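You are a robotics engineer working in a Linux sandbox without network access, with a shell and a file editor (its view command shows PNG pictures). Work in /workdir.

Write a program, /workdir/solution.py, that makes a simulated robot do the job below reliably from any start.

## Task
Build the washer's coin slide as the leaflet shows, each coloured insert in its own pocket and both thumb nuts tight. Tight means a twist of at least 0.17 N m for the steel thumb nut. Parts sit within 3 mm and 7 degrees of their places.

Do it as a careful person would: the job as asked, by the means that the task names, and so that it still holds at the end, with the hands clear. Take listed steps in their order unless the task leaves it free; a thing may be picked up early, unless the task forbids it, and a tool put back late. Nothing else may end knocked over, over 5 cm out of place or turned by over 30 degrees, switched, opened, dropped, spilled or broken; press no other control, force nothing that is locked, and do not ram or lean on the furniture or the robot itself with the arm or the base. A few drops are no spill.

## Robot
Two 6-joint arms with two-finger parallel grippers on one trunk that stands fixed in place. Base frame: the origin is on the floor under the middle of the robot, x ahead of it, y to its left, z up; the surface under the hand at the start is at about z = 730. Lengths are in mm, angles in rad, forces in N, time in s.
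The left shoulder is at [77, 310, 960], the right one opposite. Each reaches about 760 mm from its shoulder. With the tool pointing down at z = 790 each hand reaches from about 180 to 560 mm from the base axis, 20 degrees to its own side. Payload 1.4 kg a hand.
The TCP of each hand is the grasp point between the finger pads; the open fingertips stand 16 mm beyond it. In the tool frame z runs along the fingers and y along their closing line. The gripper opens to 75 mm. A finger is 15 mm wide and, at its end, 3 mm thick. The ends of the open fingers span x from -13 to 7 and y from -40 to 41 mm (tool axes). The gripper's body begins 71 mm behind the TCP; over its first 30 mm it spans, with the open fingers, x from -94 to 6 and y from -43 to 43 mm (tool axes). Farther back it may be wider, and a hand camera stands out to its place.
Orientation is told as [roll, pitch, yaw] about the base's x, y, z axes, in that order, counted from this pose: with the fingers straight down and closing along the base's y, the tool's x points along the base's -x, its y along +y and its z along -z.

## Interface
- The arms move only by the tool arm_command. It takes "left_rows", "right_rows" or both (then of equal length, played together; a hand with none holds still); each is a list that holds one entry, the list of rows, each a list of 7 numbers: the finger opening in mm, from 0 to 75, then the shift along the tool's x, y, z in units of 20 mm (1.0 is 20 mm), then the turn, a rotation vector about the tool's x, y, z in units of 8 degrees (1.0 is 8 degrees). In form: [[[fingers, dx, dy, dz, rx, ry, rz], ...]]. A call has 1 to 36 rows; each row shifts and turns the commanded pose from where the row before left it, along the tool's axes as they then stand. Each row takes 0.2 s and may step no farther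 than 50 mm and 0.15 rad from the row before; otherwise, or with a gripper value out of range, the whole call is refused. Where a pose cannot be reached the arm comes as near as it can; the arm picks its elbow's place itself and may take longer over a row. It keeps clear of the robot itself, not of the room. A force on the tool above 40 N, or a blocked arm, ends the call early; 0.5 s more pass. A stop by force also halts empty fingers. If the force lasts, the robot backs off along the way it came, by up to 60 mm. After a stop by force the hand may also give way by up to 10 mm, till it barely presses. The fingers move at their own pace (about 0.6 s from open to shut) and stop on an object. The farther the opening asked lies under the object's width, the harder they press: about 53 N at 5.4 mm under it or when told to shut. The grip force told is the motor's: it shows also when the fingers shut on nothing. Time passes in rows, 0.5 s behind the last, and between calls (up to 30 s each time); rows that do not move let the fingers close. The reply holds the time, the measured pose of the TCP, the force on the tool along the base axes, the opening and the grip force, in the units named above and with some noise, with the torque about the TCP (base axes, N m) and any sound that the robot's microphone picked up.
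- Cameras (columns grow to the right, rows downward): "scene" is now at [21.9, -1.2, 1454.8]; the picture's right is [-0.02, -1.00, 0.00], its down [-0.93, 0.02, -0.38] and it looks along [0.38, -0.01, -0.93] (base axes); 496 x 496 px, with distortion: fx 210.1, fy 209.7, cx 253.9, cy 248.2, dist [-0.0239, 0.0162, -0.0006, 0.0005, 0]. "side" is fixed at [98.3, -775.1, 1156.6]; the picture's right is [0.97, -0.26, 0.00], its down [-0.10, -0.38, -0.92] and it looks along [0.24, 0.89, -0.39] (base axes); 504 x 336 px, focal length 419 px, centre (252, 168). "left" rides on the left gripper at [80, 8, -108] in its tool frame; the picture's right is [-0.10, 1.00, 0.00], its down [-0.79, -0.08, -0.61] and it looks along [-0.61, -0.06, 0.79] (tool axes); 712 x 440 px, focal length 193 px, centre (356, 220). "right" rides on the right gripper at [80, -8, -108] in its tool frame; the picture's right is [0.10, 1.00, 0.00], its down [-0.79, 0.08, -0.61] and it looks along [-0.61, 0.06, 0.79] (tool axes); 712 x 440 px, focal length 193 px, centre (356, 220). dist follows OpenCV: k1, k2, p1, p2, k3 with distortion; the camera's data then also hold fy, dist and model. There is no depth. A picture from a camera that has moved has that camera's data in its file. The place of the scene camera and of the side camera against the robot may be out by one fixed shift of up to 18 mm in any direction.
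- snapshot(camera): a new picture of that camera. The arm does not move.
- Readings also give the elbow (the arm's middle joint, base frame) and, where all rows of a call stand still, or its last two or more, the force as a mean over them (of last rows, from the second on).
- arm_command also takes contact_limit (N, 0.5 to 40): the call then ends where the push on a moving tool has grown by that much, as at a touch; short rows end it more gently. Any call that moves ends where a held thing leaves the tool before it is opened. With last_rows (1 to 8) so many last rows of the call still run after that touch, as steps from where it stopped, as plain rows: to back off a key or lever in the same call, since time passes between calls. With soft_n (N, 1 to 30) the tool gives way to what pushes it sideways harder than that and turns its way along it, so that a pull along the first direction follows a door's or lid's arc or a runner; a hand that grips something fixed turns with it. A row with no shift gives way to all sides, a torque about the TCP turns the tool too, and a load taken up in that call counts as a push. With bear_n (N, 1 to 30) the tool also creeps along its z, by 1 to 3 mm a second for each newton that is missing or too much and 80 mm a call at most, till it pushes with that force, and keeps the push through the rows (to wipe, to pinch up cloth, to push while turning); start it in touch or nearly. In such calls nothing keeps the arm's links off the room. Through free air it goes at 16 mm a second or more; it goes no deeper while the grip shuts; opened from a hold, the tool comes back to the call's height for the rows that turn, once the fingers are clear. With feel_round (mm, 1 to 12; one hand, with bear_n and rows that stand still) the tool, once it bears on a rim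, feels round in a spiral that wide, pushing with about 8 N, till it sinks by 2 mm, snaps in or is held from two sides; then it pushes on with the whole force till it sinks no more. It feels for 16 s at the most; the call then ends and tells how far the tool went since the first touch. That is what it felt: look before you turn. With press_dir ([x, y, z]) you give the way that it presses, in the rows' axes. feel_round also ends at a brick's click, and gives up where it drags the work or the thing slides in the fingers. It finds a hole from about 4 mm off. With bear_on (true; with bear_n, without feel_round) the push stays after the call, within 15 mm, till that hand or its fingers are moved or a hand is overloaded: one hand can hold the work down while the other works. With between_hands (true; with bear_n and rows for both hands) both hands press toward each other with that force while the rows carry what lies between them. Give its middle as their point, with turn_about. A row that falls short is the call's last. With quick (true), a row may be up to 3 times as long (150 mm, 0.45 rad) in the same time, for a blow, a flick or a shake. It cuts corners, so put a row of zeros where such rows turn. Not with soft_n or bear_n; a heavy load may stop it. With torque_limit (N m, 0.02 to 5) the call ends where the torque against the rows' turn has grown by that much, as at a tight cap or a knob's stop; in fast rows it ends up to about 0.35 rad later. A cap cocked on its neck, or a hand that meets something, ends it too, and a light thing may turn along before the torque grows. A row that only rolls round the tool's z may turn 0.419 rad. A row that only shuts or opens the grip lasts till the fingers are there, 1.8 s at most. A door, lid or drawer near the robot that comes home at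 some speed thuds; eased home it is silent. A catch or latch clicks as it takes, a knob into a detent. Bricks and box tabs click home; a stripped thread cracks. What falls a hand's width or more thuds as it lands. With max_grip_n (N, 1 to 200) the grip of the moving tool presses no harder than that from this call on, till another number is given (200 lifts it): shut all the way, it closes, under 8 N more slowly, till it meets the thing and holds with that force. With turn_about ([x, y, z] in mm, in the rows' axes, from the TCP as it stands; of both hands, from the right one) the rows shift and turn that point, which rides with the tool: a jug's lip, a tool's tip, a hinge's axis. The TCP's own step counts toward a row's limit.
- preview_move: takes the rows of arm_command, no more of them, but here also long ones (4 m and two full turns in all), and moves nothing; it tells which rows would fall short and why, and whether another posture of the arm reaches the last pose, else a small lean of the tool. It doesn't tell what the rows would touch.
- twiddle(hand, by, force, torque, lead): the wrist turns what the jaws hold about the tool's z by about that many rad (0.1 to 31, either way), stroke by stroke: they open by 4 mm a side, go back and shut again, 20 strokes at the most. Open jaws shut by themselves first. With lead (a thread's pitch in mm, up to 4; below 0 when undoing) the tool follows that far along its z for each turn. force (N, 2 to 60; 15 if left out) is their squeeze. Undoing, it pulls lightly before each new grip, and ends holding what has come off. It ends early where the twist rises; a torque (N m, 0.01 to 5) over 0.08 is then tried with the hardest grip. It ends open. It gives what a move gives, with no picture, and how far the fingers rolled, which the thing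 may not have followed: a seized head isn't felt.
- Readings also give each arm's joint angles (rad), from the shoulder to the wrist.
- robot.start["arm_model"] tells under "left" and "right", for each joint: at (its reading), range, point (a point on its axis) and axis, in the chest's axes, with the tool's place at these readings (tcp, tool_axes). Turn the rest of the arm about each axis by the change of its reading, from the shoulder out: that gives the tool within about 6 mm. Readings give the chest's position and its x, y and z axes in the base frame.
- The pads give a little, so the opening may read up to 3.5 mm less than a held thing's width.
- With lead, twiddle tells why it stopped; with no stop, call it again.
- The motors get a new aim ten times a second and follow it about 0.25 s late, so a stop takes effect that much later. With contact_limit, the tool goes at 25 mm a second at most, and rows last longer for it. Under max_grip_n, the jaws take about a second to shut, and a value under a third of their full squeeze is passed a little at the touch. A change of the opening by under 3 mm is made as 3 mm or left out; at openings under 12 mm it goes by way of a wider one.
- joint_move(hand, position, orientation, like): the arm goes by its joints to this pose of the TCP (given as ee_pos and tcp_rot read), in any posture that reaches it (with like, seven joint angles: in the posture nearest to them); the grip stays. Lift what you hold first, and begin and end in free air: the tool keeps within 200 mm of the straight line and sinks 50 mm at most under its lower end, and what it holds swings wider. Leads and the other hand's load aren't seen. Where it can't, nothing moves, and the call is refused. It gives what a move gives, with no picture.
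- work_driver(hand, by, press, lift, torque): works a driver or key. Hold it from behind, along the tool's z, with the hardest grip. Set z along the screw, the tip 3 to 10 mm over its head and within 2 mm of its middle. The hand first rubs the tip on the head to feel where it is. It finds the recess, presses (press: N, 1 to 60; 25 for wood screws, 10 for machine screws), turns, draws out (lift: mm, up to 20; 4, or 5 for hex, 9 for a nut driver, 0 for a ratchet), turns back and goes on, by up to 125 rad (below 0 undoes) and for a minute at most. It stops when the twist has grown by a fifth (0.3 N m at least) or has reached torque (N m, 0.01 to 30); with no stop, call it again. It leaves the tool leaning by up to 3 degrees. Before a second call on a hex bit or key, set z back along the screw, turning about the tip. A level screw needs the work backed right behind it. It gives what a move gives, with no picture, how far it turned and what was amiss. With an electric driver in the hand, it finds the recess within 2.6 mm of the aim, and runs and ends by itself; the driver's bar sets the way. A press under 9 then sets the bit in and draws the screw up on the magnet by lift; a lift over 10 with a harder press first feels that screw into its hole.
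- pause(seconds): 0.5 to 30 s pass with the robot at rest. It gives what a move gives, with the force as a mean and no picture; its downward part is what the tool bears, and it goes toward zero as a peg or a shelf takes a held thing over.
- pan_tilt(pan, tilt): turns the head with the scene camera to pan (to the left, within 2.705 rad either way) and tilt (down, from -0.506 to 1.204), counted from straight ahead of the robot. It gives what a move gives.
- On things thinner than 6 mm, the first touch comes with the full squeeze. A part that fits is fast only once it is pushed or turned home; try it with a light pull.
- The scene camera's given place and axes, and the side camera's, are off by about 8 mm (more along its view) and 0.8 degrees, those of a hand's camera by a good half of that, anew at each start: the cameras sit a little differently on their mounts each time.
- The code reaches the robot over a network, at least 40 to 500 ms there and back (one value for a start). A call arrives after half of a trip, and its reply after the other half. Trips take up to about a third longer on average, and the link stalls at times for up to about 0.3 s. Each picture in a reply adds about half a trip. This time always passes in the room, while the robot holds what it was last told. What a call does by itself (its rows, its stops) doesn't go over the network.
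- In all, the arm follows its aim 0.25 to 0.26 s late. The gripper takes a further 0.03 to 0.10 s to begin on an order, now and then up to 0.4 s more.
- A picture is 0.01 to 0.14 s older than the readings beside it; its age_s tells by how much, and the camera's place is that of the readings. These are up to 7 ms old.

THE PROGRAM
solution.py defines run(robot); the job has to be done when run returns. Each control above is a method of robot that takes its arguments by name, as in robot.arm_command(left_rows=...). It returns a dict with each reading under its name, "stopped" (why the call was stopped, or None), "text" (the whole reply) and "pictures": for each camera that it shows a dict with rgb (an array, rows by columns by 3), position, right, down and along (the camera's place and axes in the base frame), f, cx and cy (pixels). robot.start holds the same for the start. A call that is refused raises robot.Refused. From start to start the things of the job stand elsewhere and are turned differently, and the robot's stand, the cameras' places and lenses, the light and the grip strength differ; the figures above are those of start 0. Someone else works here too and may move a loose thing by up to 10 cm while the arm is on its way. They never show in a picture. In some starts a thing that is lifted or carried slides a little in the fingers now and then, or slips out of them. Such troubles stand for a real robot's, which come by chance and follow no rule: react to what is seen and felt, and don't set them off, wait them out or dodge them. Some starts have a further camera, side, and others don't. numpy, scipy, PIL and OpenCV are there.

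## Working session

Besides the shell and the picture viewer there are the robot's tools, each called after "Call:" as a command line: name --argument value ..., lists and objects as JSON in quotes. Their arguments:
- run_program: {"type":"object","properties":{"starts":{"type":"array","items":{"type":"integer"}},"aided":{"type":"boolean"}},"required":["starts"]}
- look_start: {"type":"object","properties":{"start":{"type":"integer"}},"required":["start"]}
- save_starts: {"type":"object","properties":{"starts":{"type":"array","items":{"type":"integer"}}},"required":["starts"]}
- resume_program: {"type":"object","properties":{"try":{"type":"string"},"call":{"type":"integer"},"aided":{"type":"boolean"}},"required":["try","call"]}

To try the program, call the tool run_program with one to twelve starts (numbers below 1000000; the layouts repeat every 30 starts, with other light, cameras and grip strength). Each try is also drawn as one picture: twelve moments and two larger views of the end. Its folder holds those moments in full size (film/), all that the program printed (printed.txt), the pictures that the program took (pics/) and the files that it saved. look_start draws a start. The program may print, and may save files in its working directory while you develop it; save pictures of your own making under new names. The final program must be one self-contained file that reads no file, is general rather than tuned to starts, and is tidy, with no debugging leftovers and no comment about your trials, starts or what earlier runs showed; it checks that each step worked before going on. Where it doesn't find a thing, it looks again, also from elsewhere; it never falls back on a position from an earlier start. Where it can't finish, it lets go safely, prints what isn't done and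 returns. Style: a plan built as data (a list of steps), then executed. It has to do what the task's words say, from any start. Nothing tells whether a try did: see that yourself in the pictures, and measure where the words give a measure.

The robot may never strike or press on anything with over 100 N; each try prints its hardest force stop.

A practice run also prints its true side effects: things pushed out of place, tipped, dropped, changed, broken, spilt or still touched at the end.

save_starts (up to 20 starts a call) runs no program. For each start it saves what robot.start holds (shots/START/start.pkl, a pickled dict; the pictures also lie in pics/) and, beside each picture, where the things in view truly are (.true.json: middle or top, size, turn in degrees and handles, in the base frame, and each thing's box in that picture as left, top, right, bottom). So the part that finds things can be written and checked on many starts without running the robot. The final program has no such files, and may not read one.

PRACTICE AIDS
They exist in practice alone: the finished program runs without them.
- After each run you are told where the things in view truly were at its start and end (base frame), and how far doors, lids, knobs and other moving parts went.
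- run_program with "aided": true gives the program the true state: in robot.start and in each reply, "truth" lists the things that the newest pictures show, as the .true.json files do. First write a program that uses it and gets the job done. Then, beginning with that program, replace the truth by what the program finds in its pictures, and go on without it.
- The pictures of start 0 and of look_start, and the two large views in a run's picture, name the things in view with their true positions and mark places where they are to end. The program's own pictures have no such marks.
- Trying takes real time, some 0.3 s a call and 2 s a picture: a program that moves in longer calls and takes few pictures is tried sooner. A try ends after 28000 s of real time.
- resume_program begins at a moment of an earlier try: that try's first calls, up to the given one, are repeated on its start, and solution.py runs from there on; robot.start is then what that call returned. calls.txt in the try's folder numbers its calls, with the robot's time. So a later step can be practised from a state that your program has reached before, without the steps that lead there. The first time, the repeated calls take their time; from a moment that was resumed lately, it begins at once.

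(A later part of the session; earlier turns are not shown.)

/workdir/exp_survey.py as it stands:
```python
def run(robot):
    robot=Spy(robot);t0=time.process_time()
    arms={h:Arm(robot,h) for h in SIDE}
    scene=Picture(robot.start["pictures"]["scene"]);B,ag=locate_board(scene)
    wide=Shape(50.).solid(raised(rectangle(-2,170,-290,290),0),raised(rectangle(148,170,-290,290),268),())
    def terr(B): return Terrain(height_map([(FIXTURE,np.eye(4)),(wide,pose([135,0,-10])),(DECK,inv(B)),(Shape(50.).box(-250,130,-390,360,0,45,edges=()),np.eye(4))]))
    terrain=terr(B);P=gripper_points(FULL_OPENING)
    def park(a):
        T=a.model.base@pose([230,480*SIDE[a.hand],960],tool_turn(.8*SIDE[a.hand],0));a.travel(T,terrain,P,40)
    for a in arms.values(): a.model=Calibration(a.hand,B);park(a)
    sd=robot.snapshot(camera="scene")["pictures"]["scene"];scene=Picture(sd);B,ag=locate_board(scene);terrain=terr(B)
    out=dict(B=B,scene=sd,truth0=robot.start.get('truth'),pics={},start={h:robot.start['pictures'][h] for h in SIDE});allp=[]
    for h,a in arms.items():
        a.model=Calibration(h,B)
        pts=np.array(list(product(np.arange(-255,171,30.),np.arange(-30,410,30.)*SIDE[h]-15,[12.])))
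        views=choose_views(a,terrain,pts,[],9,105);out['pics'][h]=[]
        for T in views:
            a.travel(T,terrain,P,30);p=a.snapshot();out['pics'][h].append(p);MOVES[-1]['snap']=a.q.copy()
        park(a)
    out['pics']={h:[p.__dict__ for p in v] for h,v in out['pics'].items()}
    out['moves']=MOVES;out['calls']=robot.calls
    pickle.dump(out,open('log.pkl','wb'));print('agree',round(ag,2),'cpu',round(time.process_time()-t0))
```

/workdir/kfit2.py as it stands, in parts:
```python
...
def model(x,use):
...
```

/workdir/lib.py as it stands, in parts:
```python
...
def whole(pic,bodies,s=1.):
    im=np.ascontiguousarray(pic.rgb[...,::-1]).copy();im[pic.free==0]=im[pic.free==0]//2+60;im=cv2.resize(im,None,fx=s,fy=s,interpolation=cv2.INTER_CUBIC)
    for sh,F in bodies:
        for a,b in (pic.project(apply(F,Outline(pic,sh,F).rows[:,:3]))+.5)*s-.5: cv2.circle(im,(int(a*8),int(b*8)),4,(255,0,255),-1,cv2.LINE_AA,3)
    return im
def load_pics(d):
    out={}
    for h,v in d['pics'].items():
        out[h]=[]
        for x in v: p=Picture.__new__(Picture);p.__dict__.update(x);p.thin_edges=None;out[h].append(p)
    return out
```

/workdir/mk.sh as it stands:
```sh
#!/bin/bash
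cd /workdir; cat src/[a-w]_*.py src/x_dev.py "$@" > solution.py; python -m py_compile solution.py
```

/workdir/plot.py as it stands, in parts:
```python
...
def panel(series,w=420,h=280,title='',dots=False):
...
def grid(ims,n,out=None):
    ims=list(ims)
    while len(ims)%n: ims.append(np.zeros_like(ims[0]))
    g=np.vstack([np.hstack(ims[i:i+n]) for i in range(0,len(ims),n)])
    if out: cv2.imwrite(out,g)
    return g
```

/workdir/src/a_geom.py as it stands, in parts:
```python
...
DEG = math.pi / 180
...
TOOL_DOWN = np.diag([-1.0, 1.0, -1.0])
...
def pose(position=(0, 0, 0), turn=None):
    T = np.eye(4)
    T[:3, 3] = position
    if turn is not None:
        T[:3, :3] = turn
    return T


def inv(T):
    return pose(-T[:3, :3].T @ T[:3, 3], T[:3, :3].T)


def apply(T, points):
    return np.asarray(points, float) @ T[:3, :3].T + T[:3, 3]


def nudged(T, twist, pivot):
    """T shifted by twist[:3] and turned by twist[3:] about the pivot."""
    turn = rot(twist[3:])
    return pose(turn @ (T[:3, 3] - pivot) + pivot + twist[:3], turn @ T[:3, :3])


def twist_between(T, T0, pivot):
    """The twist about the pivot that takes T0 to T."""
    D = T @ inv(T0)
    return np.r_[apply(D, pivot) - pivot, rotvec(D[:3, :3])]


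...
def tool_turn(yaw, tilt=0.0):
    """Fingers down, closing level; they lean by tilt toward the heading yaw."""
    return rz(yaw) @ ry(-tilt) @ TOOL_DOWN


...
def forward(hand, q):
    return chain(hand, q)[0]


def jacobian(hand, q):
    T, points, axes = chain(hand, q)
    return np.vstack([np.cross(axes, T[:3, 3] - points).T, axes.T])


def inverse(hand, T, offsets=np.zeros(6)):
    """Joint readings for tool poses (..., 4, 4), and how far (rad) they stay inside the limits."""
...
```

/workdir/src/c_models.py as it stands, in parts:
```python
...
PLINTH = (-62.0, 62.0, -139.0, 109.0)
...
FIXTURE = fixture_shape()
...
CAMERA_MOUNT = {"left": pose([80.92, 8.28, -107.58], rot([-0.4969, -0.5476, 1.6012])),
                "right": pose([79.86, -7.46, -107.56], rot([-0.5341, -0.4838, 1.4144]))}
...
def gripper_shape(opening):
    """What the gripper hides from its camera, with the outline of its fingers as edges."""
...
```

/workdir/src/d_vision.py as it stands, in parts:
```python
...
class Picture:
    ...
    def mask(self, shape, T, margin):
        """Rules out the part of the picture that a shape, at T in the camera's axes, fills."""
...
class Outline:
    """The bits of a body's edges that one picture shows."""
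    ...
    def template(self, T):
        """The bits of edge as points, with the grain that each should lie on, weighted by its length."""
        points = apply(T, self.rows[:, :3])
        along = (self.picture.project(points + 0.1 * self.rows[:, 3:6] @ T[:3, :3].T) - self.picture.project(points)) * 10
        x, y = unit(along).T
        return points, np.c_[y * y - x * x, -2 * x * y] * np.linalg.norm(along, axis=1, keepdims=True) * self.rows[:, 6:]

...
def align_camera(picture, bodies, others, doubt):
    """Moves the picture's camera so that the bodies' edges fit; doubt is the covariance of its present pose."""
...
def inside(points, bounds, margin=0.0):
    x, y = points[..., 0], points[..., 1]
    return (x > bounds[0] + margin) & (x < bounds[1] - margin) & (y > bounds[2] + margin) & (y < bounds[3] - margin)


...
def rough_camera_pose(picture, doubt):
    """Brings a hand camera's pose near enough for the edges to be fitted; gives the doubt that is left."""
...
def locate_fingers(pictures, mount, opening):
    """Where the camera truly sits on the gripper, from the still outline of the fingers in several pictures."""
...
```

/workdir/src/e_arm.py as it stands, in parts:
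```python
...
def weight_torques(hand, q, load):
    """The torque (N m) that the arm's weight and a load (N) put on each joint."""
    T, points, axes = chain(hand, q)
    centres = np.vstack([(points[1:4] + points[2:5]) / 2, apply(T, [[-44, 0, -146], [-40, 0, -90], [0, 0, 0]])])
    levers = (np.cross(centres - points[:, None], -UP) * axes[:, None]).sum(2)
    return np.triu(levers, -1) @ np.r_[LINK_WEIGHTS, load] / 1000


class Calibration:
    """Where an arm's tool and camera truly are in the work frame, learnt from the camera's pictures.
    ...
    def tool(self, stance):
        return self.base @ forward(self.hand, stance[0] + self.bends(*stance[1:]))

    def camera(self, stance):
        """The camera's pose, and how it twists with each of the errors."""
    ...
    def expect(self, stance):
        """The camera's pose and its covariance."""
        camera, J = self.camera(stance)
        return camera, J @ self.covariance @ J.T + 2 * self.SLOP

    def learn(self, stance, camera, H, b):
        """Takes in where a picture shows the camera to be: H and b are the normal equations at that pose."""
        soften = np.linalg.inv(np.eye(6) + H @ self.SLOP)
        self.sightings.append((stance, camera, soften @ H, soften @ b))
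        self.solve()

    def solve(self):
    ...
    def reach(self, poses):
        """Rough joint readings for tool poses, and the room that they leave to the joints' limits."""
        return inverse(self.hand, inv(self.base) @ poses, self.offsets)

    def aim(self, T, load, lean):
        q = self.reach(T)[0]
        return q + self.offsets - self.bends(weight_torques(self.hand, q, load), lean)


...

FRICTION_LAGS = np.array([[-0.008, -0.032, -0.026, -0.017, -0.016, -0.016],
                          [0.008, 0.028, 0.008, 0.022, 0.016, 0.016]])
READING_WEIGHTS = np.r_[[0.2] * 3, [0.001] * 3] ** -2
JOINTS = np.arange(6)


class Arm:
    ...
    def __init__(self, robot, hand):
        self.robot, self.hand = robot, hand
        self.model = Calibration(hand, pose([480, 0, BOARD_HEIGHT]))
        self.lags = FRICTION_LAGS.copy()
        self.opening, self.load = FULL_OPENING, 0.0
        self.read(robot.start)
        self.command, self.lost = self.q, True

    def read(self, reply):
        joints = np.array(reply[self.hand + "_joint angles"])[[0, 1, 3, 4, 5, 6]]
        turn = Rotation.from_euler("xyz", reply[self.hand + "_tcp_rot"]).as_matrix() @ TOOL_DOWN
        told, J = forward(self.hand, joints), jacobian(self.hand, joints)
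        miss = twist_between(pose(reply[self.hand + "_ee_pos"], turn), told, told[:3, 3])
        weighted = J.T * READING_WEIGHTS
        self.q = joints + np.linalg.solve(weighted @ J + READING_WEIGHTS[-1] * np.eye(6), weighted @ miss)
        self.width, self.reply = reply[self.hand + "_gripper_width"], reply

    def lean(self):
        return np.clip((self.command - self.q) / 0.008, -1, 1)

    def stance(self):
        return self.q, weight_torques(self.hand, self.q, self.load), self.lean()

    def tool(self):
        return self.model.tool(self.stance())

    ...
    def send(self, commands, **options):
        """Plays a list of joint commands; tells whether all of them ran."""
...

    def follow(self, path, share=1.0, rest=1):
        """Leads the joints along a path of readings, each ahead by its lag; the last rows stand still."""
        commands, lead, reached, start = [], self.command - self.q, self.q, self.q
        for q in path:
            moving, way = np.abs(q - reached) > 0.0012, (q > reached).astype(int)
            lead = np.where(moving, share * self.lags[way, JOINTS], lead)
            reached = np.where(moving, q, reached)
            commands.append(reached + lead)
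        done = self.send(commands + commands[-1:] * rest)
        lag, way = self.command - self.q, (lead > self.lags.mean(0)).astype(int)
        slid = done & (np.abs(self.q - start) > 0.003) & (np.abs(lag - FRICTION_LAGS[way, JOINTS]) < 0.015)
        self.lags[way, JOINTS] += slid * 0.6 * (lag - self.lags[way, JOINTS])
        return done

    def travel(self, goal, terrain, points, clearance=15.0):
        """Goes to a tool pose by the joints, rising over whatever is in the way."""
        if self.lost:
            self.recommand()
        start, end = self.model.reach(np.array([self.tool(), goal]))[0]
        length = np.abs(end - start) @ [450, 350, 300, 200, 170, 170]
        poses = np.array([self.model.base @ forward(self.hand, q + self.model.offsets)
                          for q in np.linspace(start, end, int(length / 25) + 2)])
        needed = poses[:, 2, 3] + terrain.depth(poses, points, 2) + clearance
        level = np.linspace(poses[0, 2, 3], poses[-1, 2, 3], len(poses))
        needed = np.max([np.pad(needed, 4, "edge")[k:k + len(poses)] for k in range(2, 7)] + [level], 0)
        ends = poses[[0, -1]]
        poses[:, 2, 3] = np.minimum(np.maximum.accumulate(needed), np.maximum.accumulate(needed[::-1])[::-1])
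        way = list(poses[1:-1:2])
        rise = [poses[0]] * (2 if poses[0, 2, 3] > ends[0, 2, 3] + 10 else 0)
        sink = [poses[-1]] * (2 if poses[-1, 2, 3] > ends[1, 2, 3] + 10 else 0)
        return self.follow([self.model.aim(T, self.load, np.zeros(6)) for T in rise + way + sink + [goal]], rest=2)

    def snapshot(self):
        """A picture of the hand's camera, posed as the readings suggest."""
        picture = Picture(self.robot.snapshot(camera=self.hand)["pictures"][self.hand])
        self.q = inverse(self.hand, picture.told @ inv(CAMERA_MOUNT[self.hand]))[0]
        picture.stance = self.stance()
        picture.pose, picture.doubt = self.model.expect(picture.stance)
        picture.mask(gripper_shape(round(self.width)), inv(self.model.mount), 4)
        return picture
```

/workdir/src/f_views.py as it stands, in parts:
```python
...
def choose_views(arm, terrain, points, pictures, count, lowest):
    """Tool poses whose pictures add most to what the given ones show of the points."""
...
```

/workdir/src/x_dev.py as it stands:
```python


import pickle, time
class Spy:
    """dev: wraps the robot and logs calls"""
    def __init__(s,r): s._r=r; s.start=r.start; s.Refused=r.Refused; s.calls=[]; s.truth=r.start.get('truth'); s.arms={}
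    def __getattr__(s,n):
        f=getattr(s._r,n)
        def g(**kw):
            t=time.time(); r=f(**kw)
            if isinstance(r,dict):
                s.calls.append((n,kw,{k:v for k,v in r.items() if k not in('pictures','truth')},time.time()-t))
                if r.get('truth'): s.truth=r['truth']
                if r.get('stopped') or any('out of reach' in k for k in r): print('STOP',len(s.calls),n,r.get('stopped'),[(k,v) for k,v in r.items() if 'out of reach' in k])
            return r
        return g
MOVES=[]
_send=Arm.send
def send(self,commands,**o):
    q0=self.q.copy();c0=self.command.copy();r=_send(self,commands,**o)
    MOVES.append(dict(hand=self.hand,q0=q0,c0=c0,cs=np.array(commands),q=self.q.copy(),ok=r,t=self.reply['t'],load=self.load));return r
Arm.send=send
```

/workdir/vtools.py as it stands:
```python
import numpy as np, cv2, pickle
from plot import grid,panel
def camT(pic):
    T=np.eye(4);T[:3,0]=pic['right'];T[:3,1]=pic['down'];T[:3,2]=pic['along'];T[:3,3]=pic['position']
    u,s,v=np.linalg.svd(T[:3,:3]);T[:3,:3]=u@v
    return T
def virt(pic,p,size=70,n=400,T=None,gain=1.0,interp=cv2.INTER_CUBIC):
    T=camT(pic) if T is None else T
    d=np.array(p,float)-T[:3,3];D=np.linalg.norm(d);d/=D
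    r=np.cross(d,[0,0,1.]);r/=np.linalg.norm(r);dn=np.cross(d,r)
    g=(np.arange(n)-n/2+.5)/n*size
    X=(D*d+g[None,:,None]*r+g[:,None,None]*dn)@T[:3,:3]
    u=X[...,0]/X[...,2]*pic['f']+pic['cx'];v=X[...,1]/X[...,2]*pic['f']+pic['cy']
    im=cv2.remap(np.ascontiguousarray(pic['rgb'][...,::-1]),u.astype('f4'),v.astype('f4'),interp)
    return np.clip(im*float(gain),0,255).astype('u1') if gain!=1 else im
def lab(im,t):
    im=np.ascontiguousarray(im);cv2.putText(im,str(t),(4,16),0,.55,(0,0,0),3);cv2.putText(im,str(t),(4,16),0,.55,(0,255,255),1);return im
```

```bash
cd /workdir && cat > t5.py <<'E'
from lib import *
def calib(d,P,h):
    m=Calibration(h,d['B'])
    tw,H,fit=locate_fingers(P,CAMERA_MOUNT[h],75.)
    m.fingers=(tw,np.linalg.inv(np.linalg.inv(H)+np.diag(np.r_[[1.]*3,[.003]*3]**2)));m.solve()
    todo=list(P)
    for p in todo: p.mask(gripper_shape(75),inv(m.mount),4)
    def worth(p):
        p.pose,p.doubt=m.expect(p.stance);pts,e=Outline(p,FIXTURE,np.eye(4),reach=480).template(np.eye(4));return np.linalg.norm(e,axis=1).sum()
    while todo:
        p=max(todo,key=worth);todo.remove(p)
        D=rough_camera_pose(p,p.doubt*3);p.H,p.b,p.fit=align_camera(p,[(FIXTURE,np.eye(4))],[],D)
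        if p.fit>.3: m.learn(p.stance,p.pose,p.H,p.b)
    return m
if __name__=='__main__':
  ims=[]
  for run,h in (('008_start12','left'),('008_start0','right'),('008_start5','right')):
    d=pickle.load(open(f'runs/{run}/log.pkl','rb'));P=load_pics(d)[h];m=calib(d,P,h);E=[]
    for p in P:
        r=twist_between(m.camera(p.stance)[0],p.pose,p.pose[:3,3]);e=math.sqrt(r@p.H@r);E.append(e*(p.fit>.3)+(p.fit<.4)*20)
        print(run,round(p.fit,2),r[:3],r[3:]/DEG,round(e),p.stance[0],p.stance[2])
    ims+=[whole(P[k],[(FIXTURE,np.eye(4))],1.25) for k in np.argsort(E)[-2:]]
  grid(ims,2,'v/a.png')
E
python t5.py
```

```text
008_start12 0.56 [-0.96  1.86 -1.26] [-0.2  -0.1   0.01] 13 [-0.58  0.83  1.3   1.28  1.41  0.54] [ 0.97  1.   -1.    1.   -1.    1.  ]
008_start12 0.59 [ 0.38  0.88 -0.23] [-0.24  0.08 -0.04] 2 [-0.4   0.9   1.06  1.17  1.62  1.33] [ 0.4  1.  -1.  -1.   1.   1. ]
008_start12 0.58 [-0.35 -0.21 -0.63] [ 0.04  0.07 -0.26] 3 [0.36 0.61 1.49 0.53 2.05 0.68] [ 0.35 -1.    1.   -1.    1.   -1.  ]
008_start12 0.75 [ 0.47 -0.61 -0.52] [-0.19 -0.01 -0.19] 17 [0.28 0.35 1.89 0.2  1.57 0.  ] [-1. -1.  1. -1. -1. -1.]
008_start12 0.42 [0.54 1.82 1.31] [-0.    0.07  0.08] 13 [ 0.12  0.9   0.96  1.39  1.85 -1.19] [-0.89  1.   -1.    1.    1.   -1.  ]
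008_start12 0.55 [-0.21 -0.62  0.37] [ 0.06 -0.06  0.06] 11 [ 0.27  0.83  1.2   1.11  1.52 -1.32] [ 0.4 -1.   1.  -1.  -1.  -1. ]
008_start12 0.51 [-6.42 -0.22 -3.32] [-0.2  -0.23  0.66] 25 [-0.46  1.05  0.83  1.26  0.88 -1.54] [-0.06  1.   -0.65 -1.   -1.   -1.  ]
008_start12 0.56 [-3.05 -3.96 -5.51] [-0.42 -0.34  0.66] 27 [-0.66  0.62  1.59  0.92  0.87 -1.58] [-0.98 -1.    1.   -1.   -1.   -1.  ]
008_start12 0.51 [-0.58 -1.86 -1.56] [-0.15 -0.12  0.24] 9 [-1.09  0.3   2.08  0.81  0.88 -1.66] [-1. -1.  1. -1.  1. -1.]
008_start0 0.68 [ 0.08 -0.04 -0.04] [ 0.01 -0.12 -0.11] 13 [0.26 0.09 2.3  0.71 1.57 0.02] [ 1.    1.    1.   -1.   -1.   -0.89]
008_start0 0.88 [ 0.18 -0.08 -0.43] [-0.02  0.02 -0.01] 1 [0.36 0.85 1.06 0.7  2.04 0.66] [ 0.92  1.   -1.    1.    1.    1.  ]
008_start0 0.67 [ 0.4  -0.13  0.68] [-0.06  0.16  0.01] 7 [0.75 0.22 2.12 0.8  1.62 1.29] [ 0.73 -1.    1.    0.57 -1.    0.75]
008_start0 0.69 [-0.16 -0.29 -0.49] [-0.14  0.08 -0.08] 12 [ 0.13  1.03  0.81  1.3   1.52 -1.33] [-0.42  1.   -1.    1.   -1.   -1.  ]
008_start0 0.63 [ 2.79  4.94 -0.32] [-0.08 -0.08  0.28] 120 [ 0.33  1.18  0.59  1.34  0.88 -1.53] [-0.14  1.   -1.    0.73 -1.   -1.  ]
008_start0 0.69 [0.28 0.21 0.67] [-0.06  0.06  0.1 ] 9 [-0.25  0.93  1.07  1.13  0.87 -1.55] [-0.28 -1.    1.   -1.   -1.   -0.81]
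008_start0 0.72 [-0.24  0.01  0.08] [-0.01 -0.06 -0.04] 1 [-0.4   0.48  1.83  0.85  0.87 -1.6 ] [-1.   -1.    1.   -0.42 -1.   -1.  ]
008_start0 0.72 [-0.02  0.08 -0.11] [0.06 0.01 0.17] 9 [-0.36  0.23  2.18  0.8   0.88 -1.68] [ 0.33 -1.    1.   -1.   -1.   -1.  ]
008_start0 0.68 [ 0.53 -0.94 -0.53] [0.09 0.06 0.12] 9 [-0.46 -0.03  2.47  0.85  0.89 -1.81] [-1. -1.  1.  1.  1. -1.]
008_start5 0.35 [-0.44  0.39 -1.92] [ 0.2  -0.18  0.03] 3 [-0.32  0.15  2.34  0.16  1.07 -0.73] [ 0.26  1.    1.   -1.   -1.   -1.  ]
008_start5 0.26 [ 0.83  0.02 -0.54] [ 0.1 -0.2  0. ] 12 [0.38 0.31 2.01 0.78 1.57 0.01] [ 0.88  1.   -1.    1.    1.    1.  ]
008_start5 0.14 [ 1.08  4.02 -0.38] [ 0.92 -0.01 -0.02] 44 [ 0.39  1.1   0.75  1.39  1.85 -1.2 ] [ 0.81  1.   -1.    1.    1.   -1.  ]
008_start5 0.42 [-0.61 -0.95  0.15] [-0.04  0.03 -0.16] 5 [-0.2   1.01  0.93  1.19  0.87 -1.54] [-0.01 -1.    0.98 -0.47 -1.   -1.  ]
008_start5 0.27 [0.74 1.09 0.16] [ 0.   -0.01  0.08] 6 [-0.31  0.67  1.52  0.96  0.87 -1.58] [-0.93 -1.    1.   -1.   -1.   -1.  ]
008_start5 0.24 [0.33 0.54 0.74] [-0.01  0.25  0.03] 6 [-0.24  0.52  1.76  0.87  0.87 -1.6 ] [ 0.4  -1.    1.   -0.65 -1.   -1.  ]
008_start5 0.52 [ 0.99 -0.51  0.91] [0.   0.34 0.02] 8 [0.49 1.13 0.56 0.74 1.57 0.  ] [ 0.28  1.    1.   -1.    1.    1.  ]
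008_start5 0.43 [-1.32  1.19 -0.78] [-0.1  -0.27 -0.01] 14 [0.68 0.55 1.66 0.92 1.62 1.31] [ 0.87 -1.    1.    0.77  1.    1.  ]
008_start5 0.09 [-0.1   1.76  2.52] [ 0.39 -0.04  0.09] 15 [-0.12  1.09  0.69  1.35  1.61  1.33] [-0.17  1.   -1.    1.   -1.    1.  ]
```

View /workdir/v/a.png

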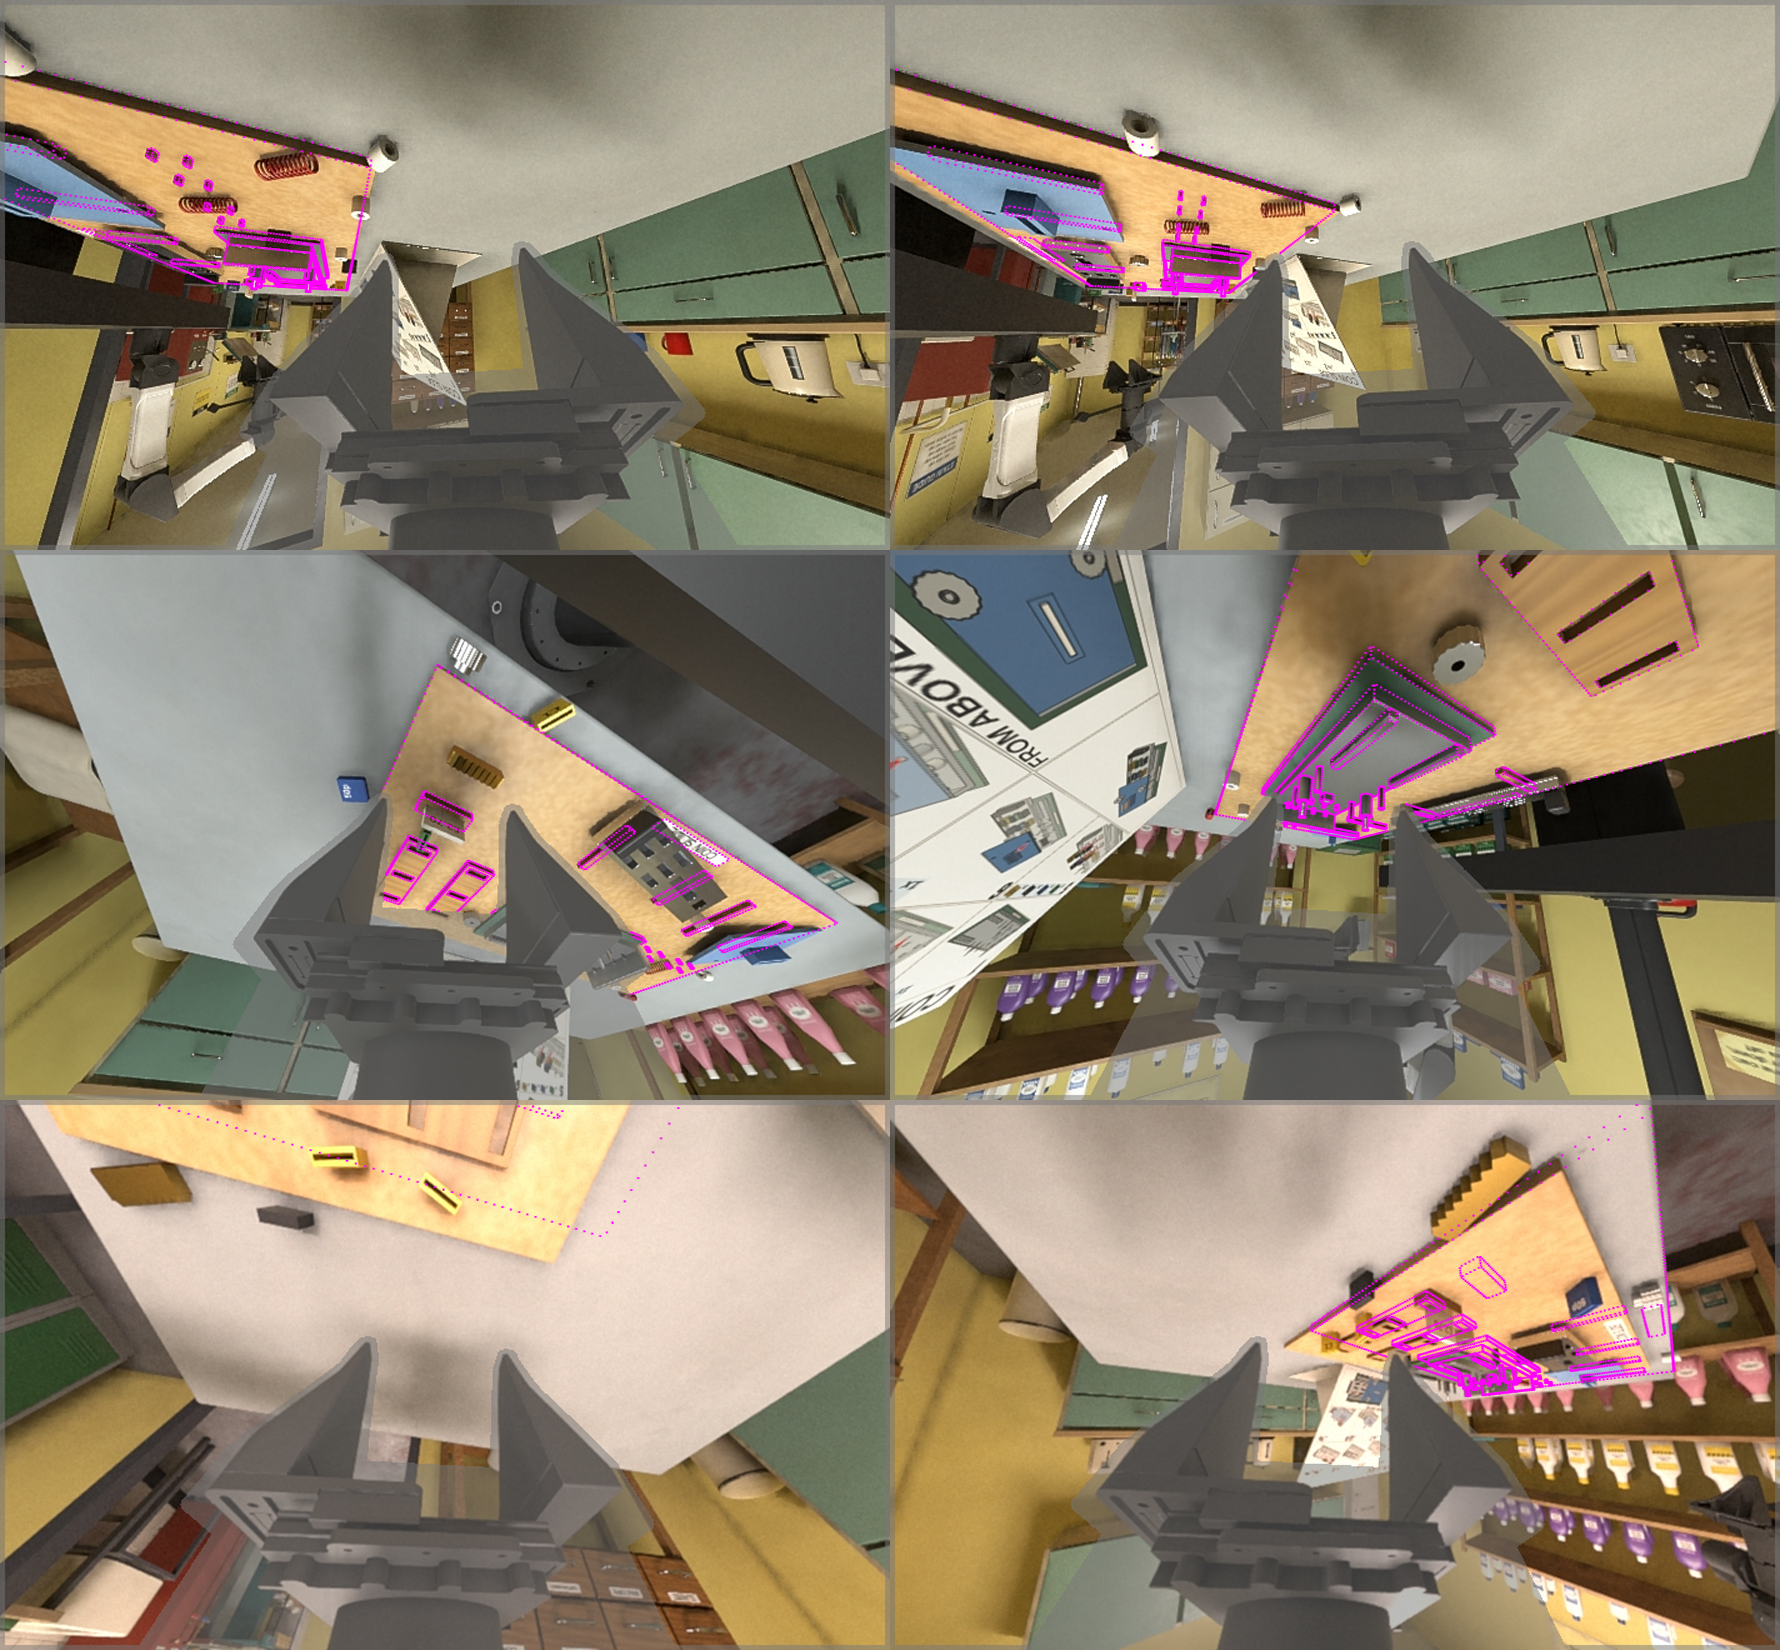

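```bash
cd /workdir && cat > t6.py <<'E'
from lib import *
M=[]
for r in sorted(glob.glob(sys.argv[1])):
    for m in pickle.load(open(r+'/log.pkl','rb'))['moves']: m['run']=r;M.append(m)
print(len(M));C=np.array([m['snap']-m['q'] for m in M if 'snap' in m]);print('creep*1000 rms',np.sqrt((C**2).mean(0))*1000,'max',np.abs(C).max(0)*1000)
ps=[]
for j in range(6):
    S=[[[],[]] for _ in range(8)];S2=[[[],[]] for _ in range(8)]
    for m in M:
        cs=np.vstack([m['c0'],m['cs']])[:,j];d=np.diff(cs);d=d[np.abs(d)>1e-6]
        if not len(d) or abs(d[-1])<.003: continue
        q=m.get('snap',m['q']);g=weight_torques(m['hand'],q,0)[j];k=int(d[-1]>0)+2*(m['hand']=='right')
        S[k][0].append(g if j else q[1]);S[k][1].append(cs[-1]-q[j]);S2[k][0].append(abs(d[-1]));S2[k][1].append(cs[-1]-q[j])
    ps.append((panel([s for s in S if s[0]],300,260,'J%d lag vs g'%j,True),panel([s for s in S2 if s[0]],300,260,'J%d lag vs last step'%j,True)))
grid([p[0] for p in ps]+[p[1] for p in ps],6,'v/a.png')
E
python t6.py 'runs/008*'; python -c "
import pickle
d=pickle.load(open('/workdir/runs/008_start0/log.pkl','rb'))
for c in d['calls'][4:9]: print(c[0],[len(v[0]) for k,v in c[1].items() if 'rows' in k],c[2].get('t'),round(c[3],2))
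print(d['calls'][6][2]['text'])
print(d['calls'][7][2]['text'])
"
```

```text
88
creep*1000 rms [0.56 1.21 2.24 1.71 0.95 1.2 ] max [1.99 4.89 8.93 4.56 2.69 3.3 ]
snapshot [] None 0.73
arm_command [18] 18.8 3.23
snapshot [] None 0.98
arm_command [24] 25.0 2.65
snapshot [] None 0.77
taken
t: 25.0
left_ee_pos: [457.1, 465.7, 847.0]
left_tcp_rot: [0.0, -0.69, -1.007]
left_wrist_force: [-4.4, -4.8, -0.2]
left_mean force: [-5.43, -5.89, 0.08]
left_ft_torque: [0.08, 0.04, 0.05]
left_gripper_width: 74.9
left_grip_force: 0.1
left_joint angles: [-0.564, 0.686, 0.0, 1.477, 0.977, 0.881, -1.571]
left_elbow: [218.1, 400.0, 1164.1]
right_ee_pos: [229.5, -481.9, 964.2]
right_tcp_rot: [-0.004, -0.024, -0.799]
right_wrist_force: [4.5, -4.1, 2.0]
right_mean force: [4.65, -4.46, 2.78]
right_ft_torque: [0.12, -0.01, -0.09]
right_gripper_width: 74.9
right_grip_force: 0.0
right_joint angles: [-0.815, 0.058, 0.0, 1.826, 1.234, 1.574, -0.016]
right_elbow: [84.0, -324.9, 1224.2]
left joints allow a turn about the tool's z of: [0.349, -3.84]
chest position: [-0.2, -0.0, 960.1]
chest axes: [[1.0, 0.0, 0.0], [0.0, 1.0, 0.0], [0.0, 0.0, 1.0]]
head pan, tilt: [-0.016, 1.183]
```

View /workdir/v/a.png

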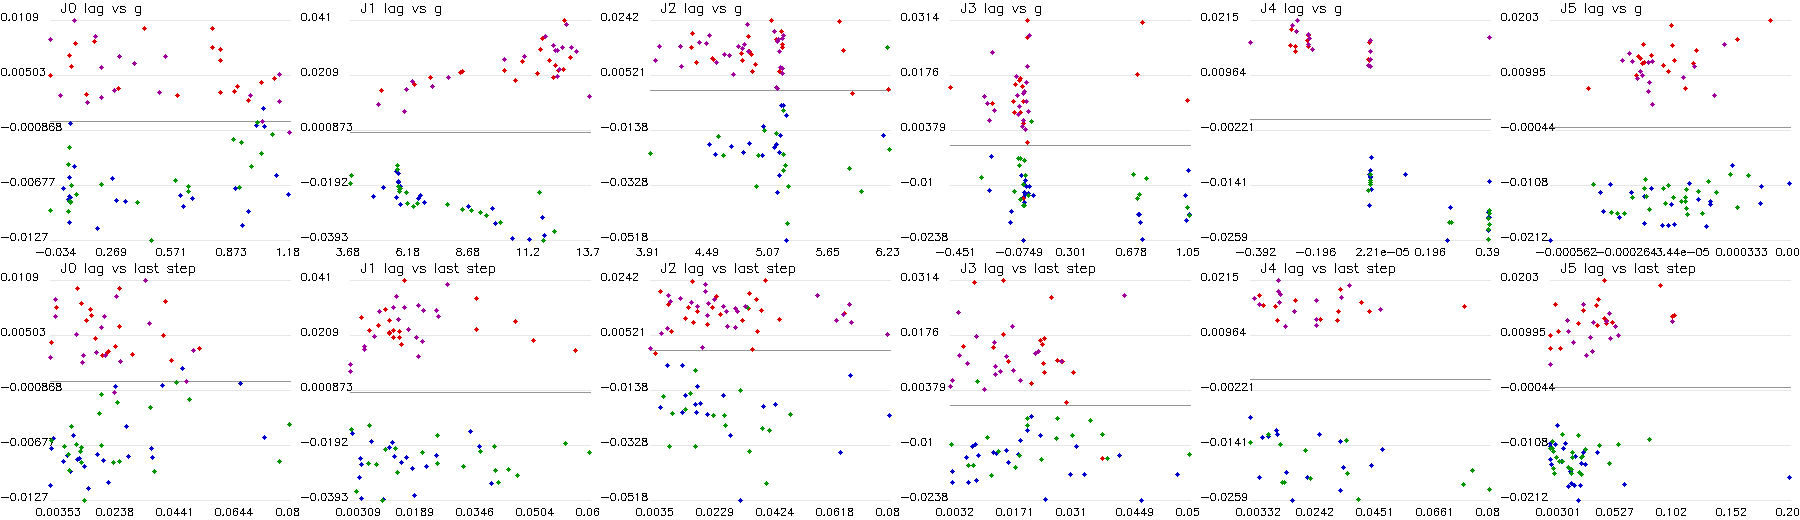

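```bash
cd /workdir && python - <<'E'
s=open('src/e_arm.py').read()
a=s.index('FRICTION_LAGS = ');b=s.index('READING_WEIGHTS')
s=s[:a]+'''IDLE_LAGS = np.array([[-0.008, -0.004, -0.005, -0.015, -0.013, -0.014], [0.008, 0.004, 0.003, 0.015, 0.013, 0.014]])
LOAD_LAGS = np.array([[0, -0.0023, -0.004, -0.006, -0.018, 0], [0, 0.0019, 0.002, 0.008, 0.018, 0]])
LEVERS = np.array([450, 450, 350, 240, 170, 100])
'''+s[b:]
s=s.replace("        self.lags = FRICTION_LAGS.copy()\n","        self.extra_lags = np.zeros((2, 6))\n")
a=s.index('    def read(self, reply):');b=s.index('    def lean(self):')
s=s[:a]+'''    def read(self, reply):
        self.q = np.array(reply[self.hand + "_joint angles"])[[0, 1, 3, 4, 5, 6]]
        turn = Rotation.from_euler("xyz", reply[self.hand + "_tcp_rot"]).as_matrix() @ TOOL_DOWN
        self.refine(pose(reply[self.hand + "_ee_pos"], turn))
        self.width, self.reply = reply[self.hand + "_gripper_width"], reply

    def refine(self, told):
        """Blends a reading of the tool's pose into the joint readings."""
        J = jacobian(self.hand, self.q)
        miss, weighted = twist_between(told, forward(self.hand, self.q), told[:3, 3]), J.T * READING_WEIGHTS
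        self.q = self.q + np.linalg.solve(weighted @ J + READING_WEIGHTS[-1] * np.eye(6), weighted @ miss)

    def lags(self, q):
        """The lag of each joint, going backward and forward."""
        return IDLE_LAGS + LOAD_LAGS * np.abs(weight_torques(self.hand, q, self.load)) + self.extra_lags

'''+s[b:]
a=s.index('    def follow(');b=s.index('    def travel(')
s=s[:a]+'''    def follow(self, path, rest=1):
        """Leads the joints along a path of readings, each ahead by its lag; the last rows stand still."""
        commands, lead, reached = [], self.command - self.q, self.q
        for q in path:
            moving = np.abs(q - reached) > 0.001
            lead = np.where(moving, self.lags(q)[(q > reached).astype(int), JOINTS], lead)
            reached = np.where(moving, q, reached)
            commands.append(reached + lead)
        return self.send(commands + commands[-1:] * rest)

    def glide(self, path, free=True):
        """Follows a path that ends gently; in free air the lags are learnt from where the joints come to rest."""
        start, way = self.q, (path[-1] > self.q).astype(int)
        done = self.follow(path)
        surprise = self.command - self.q - self.lags(self.q)[way, JOINTS]
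        asked, slid = np.abs(path[-1] - start) > 0.001, np.abs(self.q - start) > 0.002
        surprise = np.where(slid, 0.7 * surprise, np.sign(path[-1] - start) * 0.0015)
        self.extra_lags[way, JOINTS] += free * done * asked * np.clip(surprise, -0.008, 0.008)
        return done

    def line(self, goal, free=True, pace=7.0):
        """Moves the tool straight to a pose, by about pace mm a row."""
        start = self.tool()
        twist = twist_between(goal, start, start[:3, 3])
        count = int(max(np.linalg.norm(twist[:3]), 100 * np.linalg.norm(twist[3:])) / pace) + 2
        shares = np.sin(np.arange(1, count + 1) / count * math.pi / 2)
        lean = np.sign(self.model.reach(goal)[0] - self.model.reach(start)[0]) * (np.abs(twist) > 1).any()
        return self.glide(self.plain_path([nudged(start, s * twist, start[:3, 3]) for s in shares]), free)

    def plain_path(self, poses):
        q = np.array([self.model.aim(T, self.load, self.lean()) for T in poses])
        lean = np.where(np.abs(q[-1] - self.q) > 0.003, np.sign(q[-1] - self.q), self.lean())
        return q + self.model.errors[24:] * (self.lean() - lean)

    def settle(self, goal, point, tolerance, slack=(1.5, 0.01), tries=7):
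        """Corrects the tool till a point that it carries is within the tolerance, sideways, of its place.

        Slack is what may be left in height and in turn; the joints with short levers are preferred."""
        scale = 1 / np.r_[tolerance, tolerance, slack[0], [slack[1]] * 3]
        for _ in range(tries):
            T = self.tool()
            here = apply(T @ inv(goal), point)
            miss = twist_between(goal, T, here) * scale
            TRACE.append(miss / scale)
            if max(math.hypot(*miss[:2]), abs(miss[2]) / 1.5, np.linalg.norm(miss[3:]) / 2) < 1:
                return True
            J = np.kron(np.eye(2), self.model.base[:3, :3]) @ jacobian(self.hand, self.q + self.model.offsets)
            J[:3] += np.cross(J[3:].T, here - T[:3, 3]).T
            J *= scale[:, None]
            best = None
            for used in product((0, 1), repeat=6):
                A = J * used
                step = np.linalg.solve(A.T @ A + 100 * np.eye(6), A.T @ miss)
                step *= np.abs(step) > 0.0012
                cost = ((J @ step - miss) ** 2).sum() + ((0.0015 * J * (step != 0)) ** 2).sum()
                if step.any() and (best is None or cost < best[0]):
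                    best = cost, step
            if best is None or not self.glide([self.q + 0.6 * best[1], self.q + best[1]]):
                break
        return False

'''+s[b:]
s=s.replace("        lean = np.sign(self.model.reach(goal)[0] - self.model.reach(start)[0]) * (np.abs(twist) > 1).any()\n","")
s=s.replace("np.abs(end - start) @ [450, 350, 300, 200, 170, 170]","np.abs(end - start) @ LEVERS")
s=s.replace("self.q = inverse(self.hand, picture.told @ inv(CAMERA_MOUNT[self.hand]))[0]","self.refine(picture.told @ inv(CAMERA_MOUNT[self.hand]))")
s=s.replace("JOINTS = np.arange(6)\n","JOINTS = np.arange(6)\nTRACE = []\n")
open('src/e_arm.py','w').write(s)
s=open('exp_survey.py').read()
s=s.replace("        views=choose_views(a,terrain,pts,[],9,105);out['pics'][h]=[]\n","""        core=np.array(list(product((-200,-60,0,60,100),(-290,-210,-130,-60,0,60,110,200),[25.])))
        core=np.vstack([core]+[core[inside(core,PLINTH,-5)]]*2)
        views=choose_views(a,terrain,core,[],3,170)+choose_views(a,terrain,pts,[],8,105);out['pics'][h]=[]
""")
s=s.replace("        park(a)\n    out","""        rng=np.random.default_rng();out['fine',h]=[]
        for k in range(3):
            while 1:
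                T=pose([rng.uniform(-60,60),rng.uniform(-100,100),120],tool_turn(rng.uniform(-1.6,1.6),rng.uniform(0,.6)))
                if a.model.reach(np.array([T,pose([0,0,40])@T,pose([0,0,-20])@T]))[1].min()>.1: break
            up=lambda z:pose([0,0,z])@T;err=lambda z:twist_between(up(z),a.tool(),a.tool()[:3,3])
            a.travel(up(35),terrain,P,20);e=[err(35)];a.line(T);del TRACE[:];ok=a.settle(T,T[:3,3],.5);tr=list(TRACE)
            for z in(-6,-16,-10,10): a.line(up(z));e.append(err(z))
            out['fine',h].append((e,tr,ok))
        park(a)
    out""")
open('exp_survey.py','w').write(s)
E
./mk.sh exp_survey.py
```

```text
(no output)
```

Call:
run_program --starts '[1,2,3,4]'

```text
start 1: the program ran to its end; ended at 292 s after 114 calls; force stops 0; side effects: none; picture: runs/009_start1/film.png
truly, at the start (base frame, mm): coin carrier middle [348.0, 50.0, 765.0], turned -83.0 degrees; guide roller middle [547.0, 331.0, 749.0], turned -170.0 degrees; guide roller middle [599.0, 392.0, 739.0], turned -90.0 degrees; guide roller middle [576.0, 297.0, 749.0], turned 112.0 degrees; guide roller middle [579.0, 218.0, 749.0], turned 135.0 degrees; return spring middle [423.0, 376.0, 748.0], turned -170.0 degrees; return spring middle [398.0, 139.0, 748.0], turned 115.0 degrees; ratchet bar middle [299.0, -228.0, 749.0], turned -144.0 degrees; yellow coin insert middle [273.0, -30.0, 743.0], turned 101.0 degrees; black blank insert middle [606.0, 38.0, 753.0], turned -130.0 degrees; blue coin insert middle [616.0, -215.0, 753.0], turned 48.0 degrees; green coin insert middle [422.0, 21.0, 753.0], turned 109.0 degrees; black blank insert middle [601.0, -161.0, 753.0], turned -55.0 degrees; yellow coin insert middle [584.0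, -280.0, 734.0], turned 170.0 degrees; chute cover middle [327.0, 270.0, 761.0], turned -83.0 degrees; price plate middle [412.0, -204.0, 761.0], turned -83.0 degrees
truly, at the end (base frame, mm): coin carrier middle [348.0, 50.0, 765.0], turned -83.0 degrees; guide roller middle [547.0, 331.0, 749.0], turned -170.0 degrees; guide roller middle [599.0, 392.0, 739.0], turned -90.0 degrees; guide roller middle [576.0, 297.0, 749.0], turned 112.0 degrees; guide roller middle [579.0, 218.0, 749.0], turned 135.0 degrees; return spring middle [423.0, 376.0, 748.0], turned -170.0 degrees; return spring middle [398.0, 139.0, 748.0], turned 115.0 degrees; ratchet bar middle [299.0, -228.0, 749.0], turned -144.0 degrees; yellow coin insert middle [273.0, -30.0, 743.0], turned 101.0 degrees; black blank insert middle [606.0, 38.0, 753.0], turned -130.0 degrees; blue coin insert middle [616.0, -215.0, 753.0], turned 48.0 degrees; green coin insert middle [422.0, 21.0, 753.0], turned 109.0 degrees; black blank insert middle [601.0, -161.0, 753.0], turned -55.0 degrees; yellow coin insert middle [584.0, -280.0, 734.0], turned 170.0 degrees; chute cover middle [327.0, 270.0, 761.0], turned -83.0 degrees; price plate middle [412.0, -204.0, 761.0], turned -83.0 degrees
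agree 0.46 cpu 7

start 2: the program ran to its end; ended at 241 s after 118 calls; force stops 0; side effects: none; picture: runs/009_start2/film.png
truly, at the start (base frame, mm): coin carrier middle [293.0, -71.0, 765.0], turned 84.0 degrees; guide roller middle [565.0, 207.0, 749.0], turned -70.0 degrees; guide roller middle [470.0, 143.0, 749.0], turned -52.0 degrees; guide roller middle [542.0, 253.0, 749.0], turned 51.0 degrees; guide roller middle [502.0, 276.0, 749.0], turned -141.0 degrees; return spring middle [415.0, 270.0, 748.0], turned 81.0 degrees; return spring middle [502.0, 203.0, 748.0], turned 26.0 degrees; ratchet bar middle [476.0, -275.0, 750.0], turned -14.0 degrees; yellow coin insert middle [542.0, -292.0, 753.0], turned 65.0 degrees; black blank insert middle [561.0, -50.0, 753.0], turned -169.0 degrees; blue coin insert middle [229.0, -291.0, 753.0], turned -166.0 degrees; green coin insert middle [546.0, -198.0, 753.0], turned 15.0 degrees; black blank insert middle [247.0, -334.0, 753.0], turned -85.0 degrees; yellow coin insert middle [363.0, -340.0, 753.0], turned -132.0 degrees; chute cover middle [302.0, 164.0, 761.0], turned 108.0 degrees; price plate middle [335.0, -308.0, 761.0], turned -90.0 degrees
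truly, at the end (base frame, mm): coin carrier middle [293.0, -71.0, 765.0], turned 84.0 degrees; guide roller middle [565.0, 207.0, 749.0], turned -70.0 degrees; guide roller middle [470.0, 143.0, 749.0], turned -52.0 degrees; guide roller middle [542.0, 253.0, 749.0], turned 51.0 degrees; guide roller middle [502.0, 276.0, 749.0], turned -141.0 degrees; return spring middle [415.0, 270.0, 748.0], turned 81.0 degrees; return spring middle [502.0, 203.0, 748.0], turned 26.0 degrees; ratchet bar middle [476.0, -275.0, 750.0], turned -14.0 degrees; yellow coin insert middle [542.0, -292.0, 753.0], turned 65.0 degrees; black blank insert middle [561.0, -50.0, 753.0], turned -169.0 degrees; blue coin insert middle [229.0, -291.0, 753.0], turned -166.0 degrees; green coin insert middle [546.0, -198.0, 753.0], turned 15.0 degrees; black blank insert middle [247.0, -334.0, 753.0], turned -85.0 degrees; yellow coin insert middle [363.0, -340.0, 753.0], turned -132.0 degrees; chute cover middle [302.0, 164.0, 761.0], turned 108.0 degrees; price plate middle [335.0, -308.0, 761.0], turned -90.0 degrees
agree 0.5 cpu 7

start 3: the program ran to its end; ended at 245 s after 115 calls; force stops 0; side effects: none; picture: runs/009_start3/film.png
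truly, at the start (base frame, mm): coin carrier middle [381.0, -25.0, 765.0], turned -92.0 degrees; guide roller middle [620.0, 177.0, 749.0], turned -82.0 degrees; guide roller middle [413.0, 291.0, 749.0], turned -60.0 degrees; guide roller middle [624.0, -108.0, 749.0], turned 20.0 degrees; guide roller middle [323.0, 247.0, 749.0], turned 178.0 degrees; return spring middle [485.0, 215.0, 748.0], turned -102.0 degrees; return spring middle [325.0, -27.0, 748.0], turned -103.0 degrees; ratchet bar middle [610.0, -192.0, 750.0], turned 140.0 degrees; yellow coin insert middle [446.0, -118.0, 753.0], turned -97.0 degrees; black blank insert middle [518.0, -335.0, 753.0], turned 146.0 degrees; blue coin insert middle [448.0, -50.0, 753.0], turned -116.0 degrees; green coin insert middle [445.0, -364.0, 743.0], turned 0.0 degrees; black blank insert middle [641.0, 14.0, 753.0], turned 97.0 degrees; yellow coin insert middle [481.0, -169.0, 753.0], turned -124.0 degrees; chute cover middle [393.0, 195.0, 761.0], turned -92.0 degrees; price plate middle [405.0, -286.0, 761.0], turned -92.0 degrees
truly, at the end (base frame, mm): coin carrier middle [381.0, -25.0, 765.0], turned -92.0 degrees; guide roller middle [620.0, 177.0, 749.0], turned -82.0 degrees; guide roller middle [413.0, 291.0, 749.0], turned -60.0 degrees; guide roller middle [624.0, -108.0, 749.0], turned 20.0 degrees; guide roller middle [323.0, 247.0, 749.0], turned 178.0 degrees; return spring middle [485.0, 215.0, 748.0], turned -102.0 degrees; return spring middle [325.0, -27.0, 748.0], turned -103.0 degrees; ratchet bar middle [610.0, -192.0, 750.0], turned 140.0 degrees; yellow coin insert middle [446.0, -118.0, 753.0], turned -97.0 degrees; black blank insert middle [518.0, -335.0, 753.0], turned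 146.0 degrees; blue coin insert middle [448.0, -50.0, 753.0], turned -116.0 degrees; green coin insert middle [445.0, -364.0, 743.0], turned 0.0 degrees; black blank insert middle [641.0, 14.0, 753.0], turned 97.0 degrees; yellow coin insert middle [481.0, -169.0, 753.0], turned -124.0 degrees; chute cover middle [393.0, 195.0, 761.0], turned -92.0 degrees; price plate middle [405.0, -286.0, 761.0], turned -92.0 degrees
agree 0.49 cpu 7

start 4: the program ran to its end; ended at 246 s after 107 calls; force stops 0; side effects: none; picture: runs/009_start4/film.png
truly, at the start (base frame, mm): coin carrier middle [405.0, 32.0, 765.0], turned -88.0 degrees; guide roller middle [666.0, 55.0, 749.0], turned 51.0 degrees; guide roller middle [465.0, 51.0, 749.0], turned -79.0 degrees; guide roller middle [556.0, 355.0, 749.0], turned -146.0 degrees; guide roller middle [496.0, 254.0, 749.0], turned 82.0 degrees; return spring middle [643.0, 272.0, 748.0], turned 117.0 degrees; return spring middle [671.0, 343.0, 745.0], turned -3.0 degrees; ratchet bar middle [329.0, 81.0, 750.0], turned -25.0 degrees; yellow coin insert middle [356.0, -227.0, 753.0], turned 52.0 degrees; black blank insert middle [460.0, 81.0, 753.0], turned 7.0 degrees; blue coin insert middle [336.0, -181.0, 753.0], turned 135.0 degrees; green coin insert middle [495.0, -275.0, 753.0], turned 56.0 degrees; black blank insert middle [668.0, -312.0, 734.0], turned 1.0 degrees; yellow coin insert middle [418.0, -230.0, 753.0], turned 61.0 degrees; chute cover middle [407.0, 362.0, 754.0], turned 67.0 degrees; price plate middle [445.0, -227.0, 761.0], turned -88.0 degrees
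truly, at the end (base frame, mm): coin carrier middle [405.0, 32.0, 765.0], turned -88.0 degrees; guide roller middle [666.0, 55.0, 749.0], turned 51.0 degrees; guide roller middle [465.0, 51.0, 749.0], turned -79.0 degrees; guide roller middle [556.0, 355.0, 749.0], turned -146.0 degrees; guide roller middle [496.0, 254.0, 749.0], turned 82.0 degrees; return spring middle [643.0, 272.0, 748.0], turned 117.0 degrees; return spring middle [671.0, 343.0, 745.0], turned -3.0 degrees; ratchet bar middle [329.0, 81.0, 750.0], turned -25.0 degrees; yellow coin insert middle [356.0, -227.0, 753.0], turned 52.0 degrees; black blank insert middle [460.0, 81.0, 753.0], turned 7.0 degrees; blue coin insert middle [336.0, -181.0, 753.0], turned 135.0 degrees; green coin insert middle [495.0, -275.0, 753.0], turned 56.0 degrees; black blank insert middle [668.0, -312.0, 734.0], turned 1.0 degrees; yellow coin insert middle [418.0, -230.0, 753.0], turned 61.0 degrees; chute cover middle [407.0, 362.0, 754.0], turned 67.0 degrees; price plate middle [445.0, -227.0, 761.0], turned -88.0 degrees
agree 0.52 cpu 7
```

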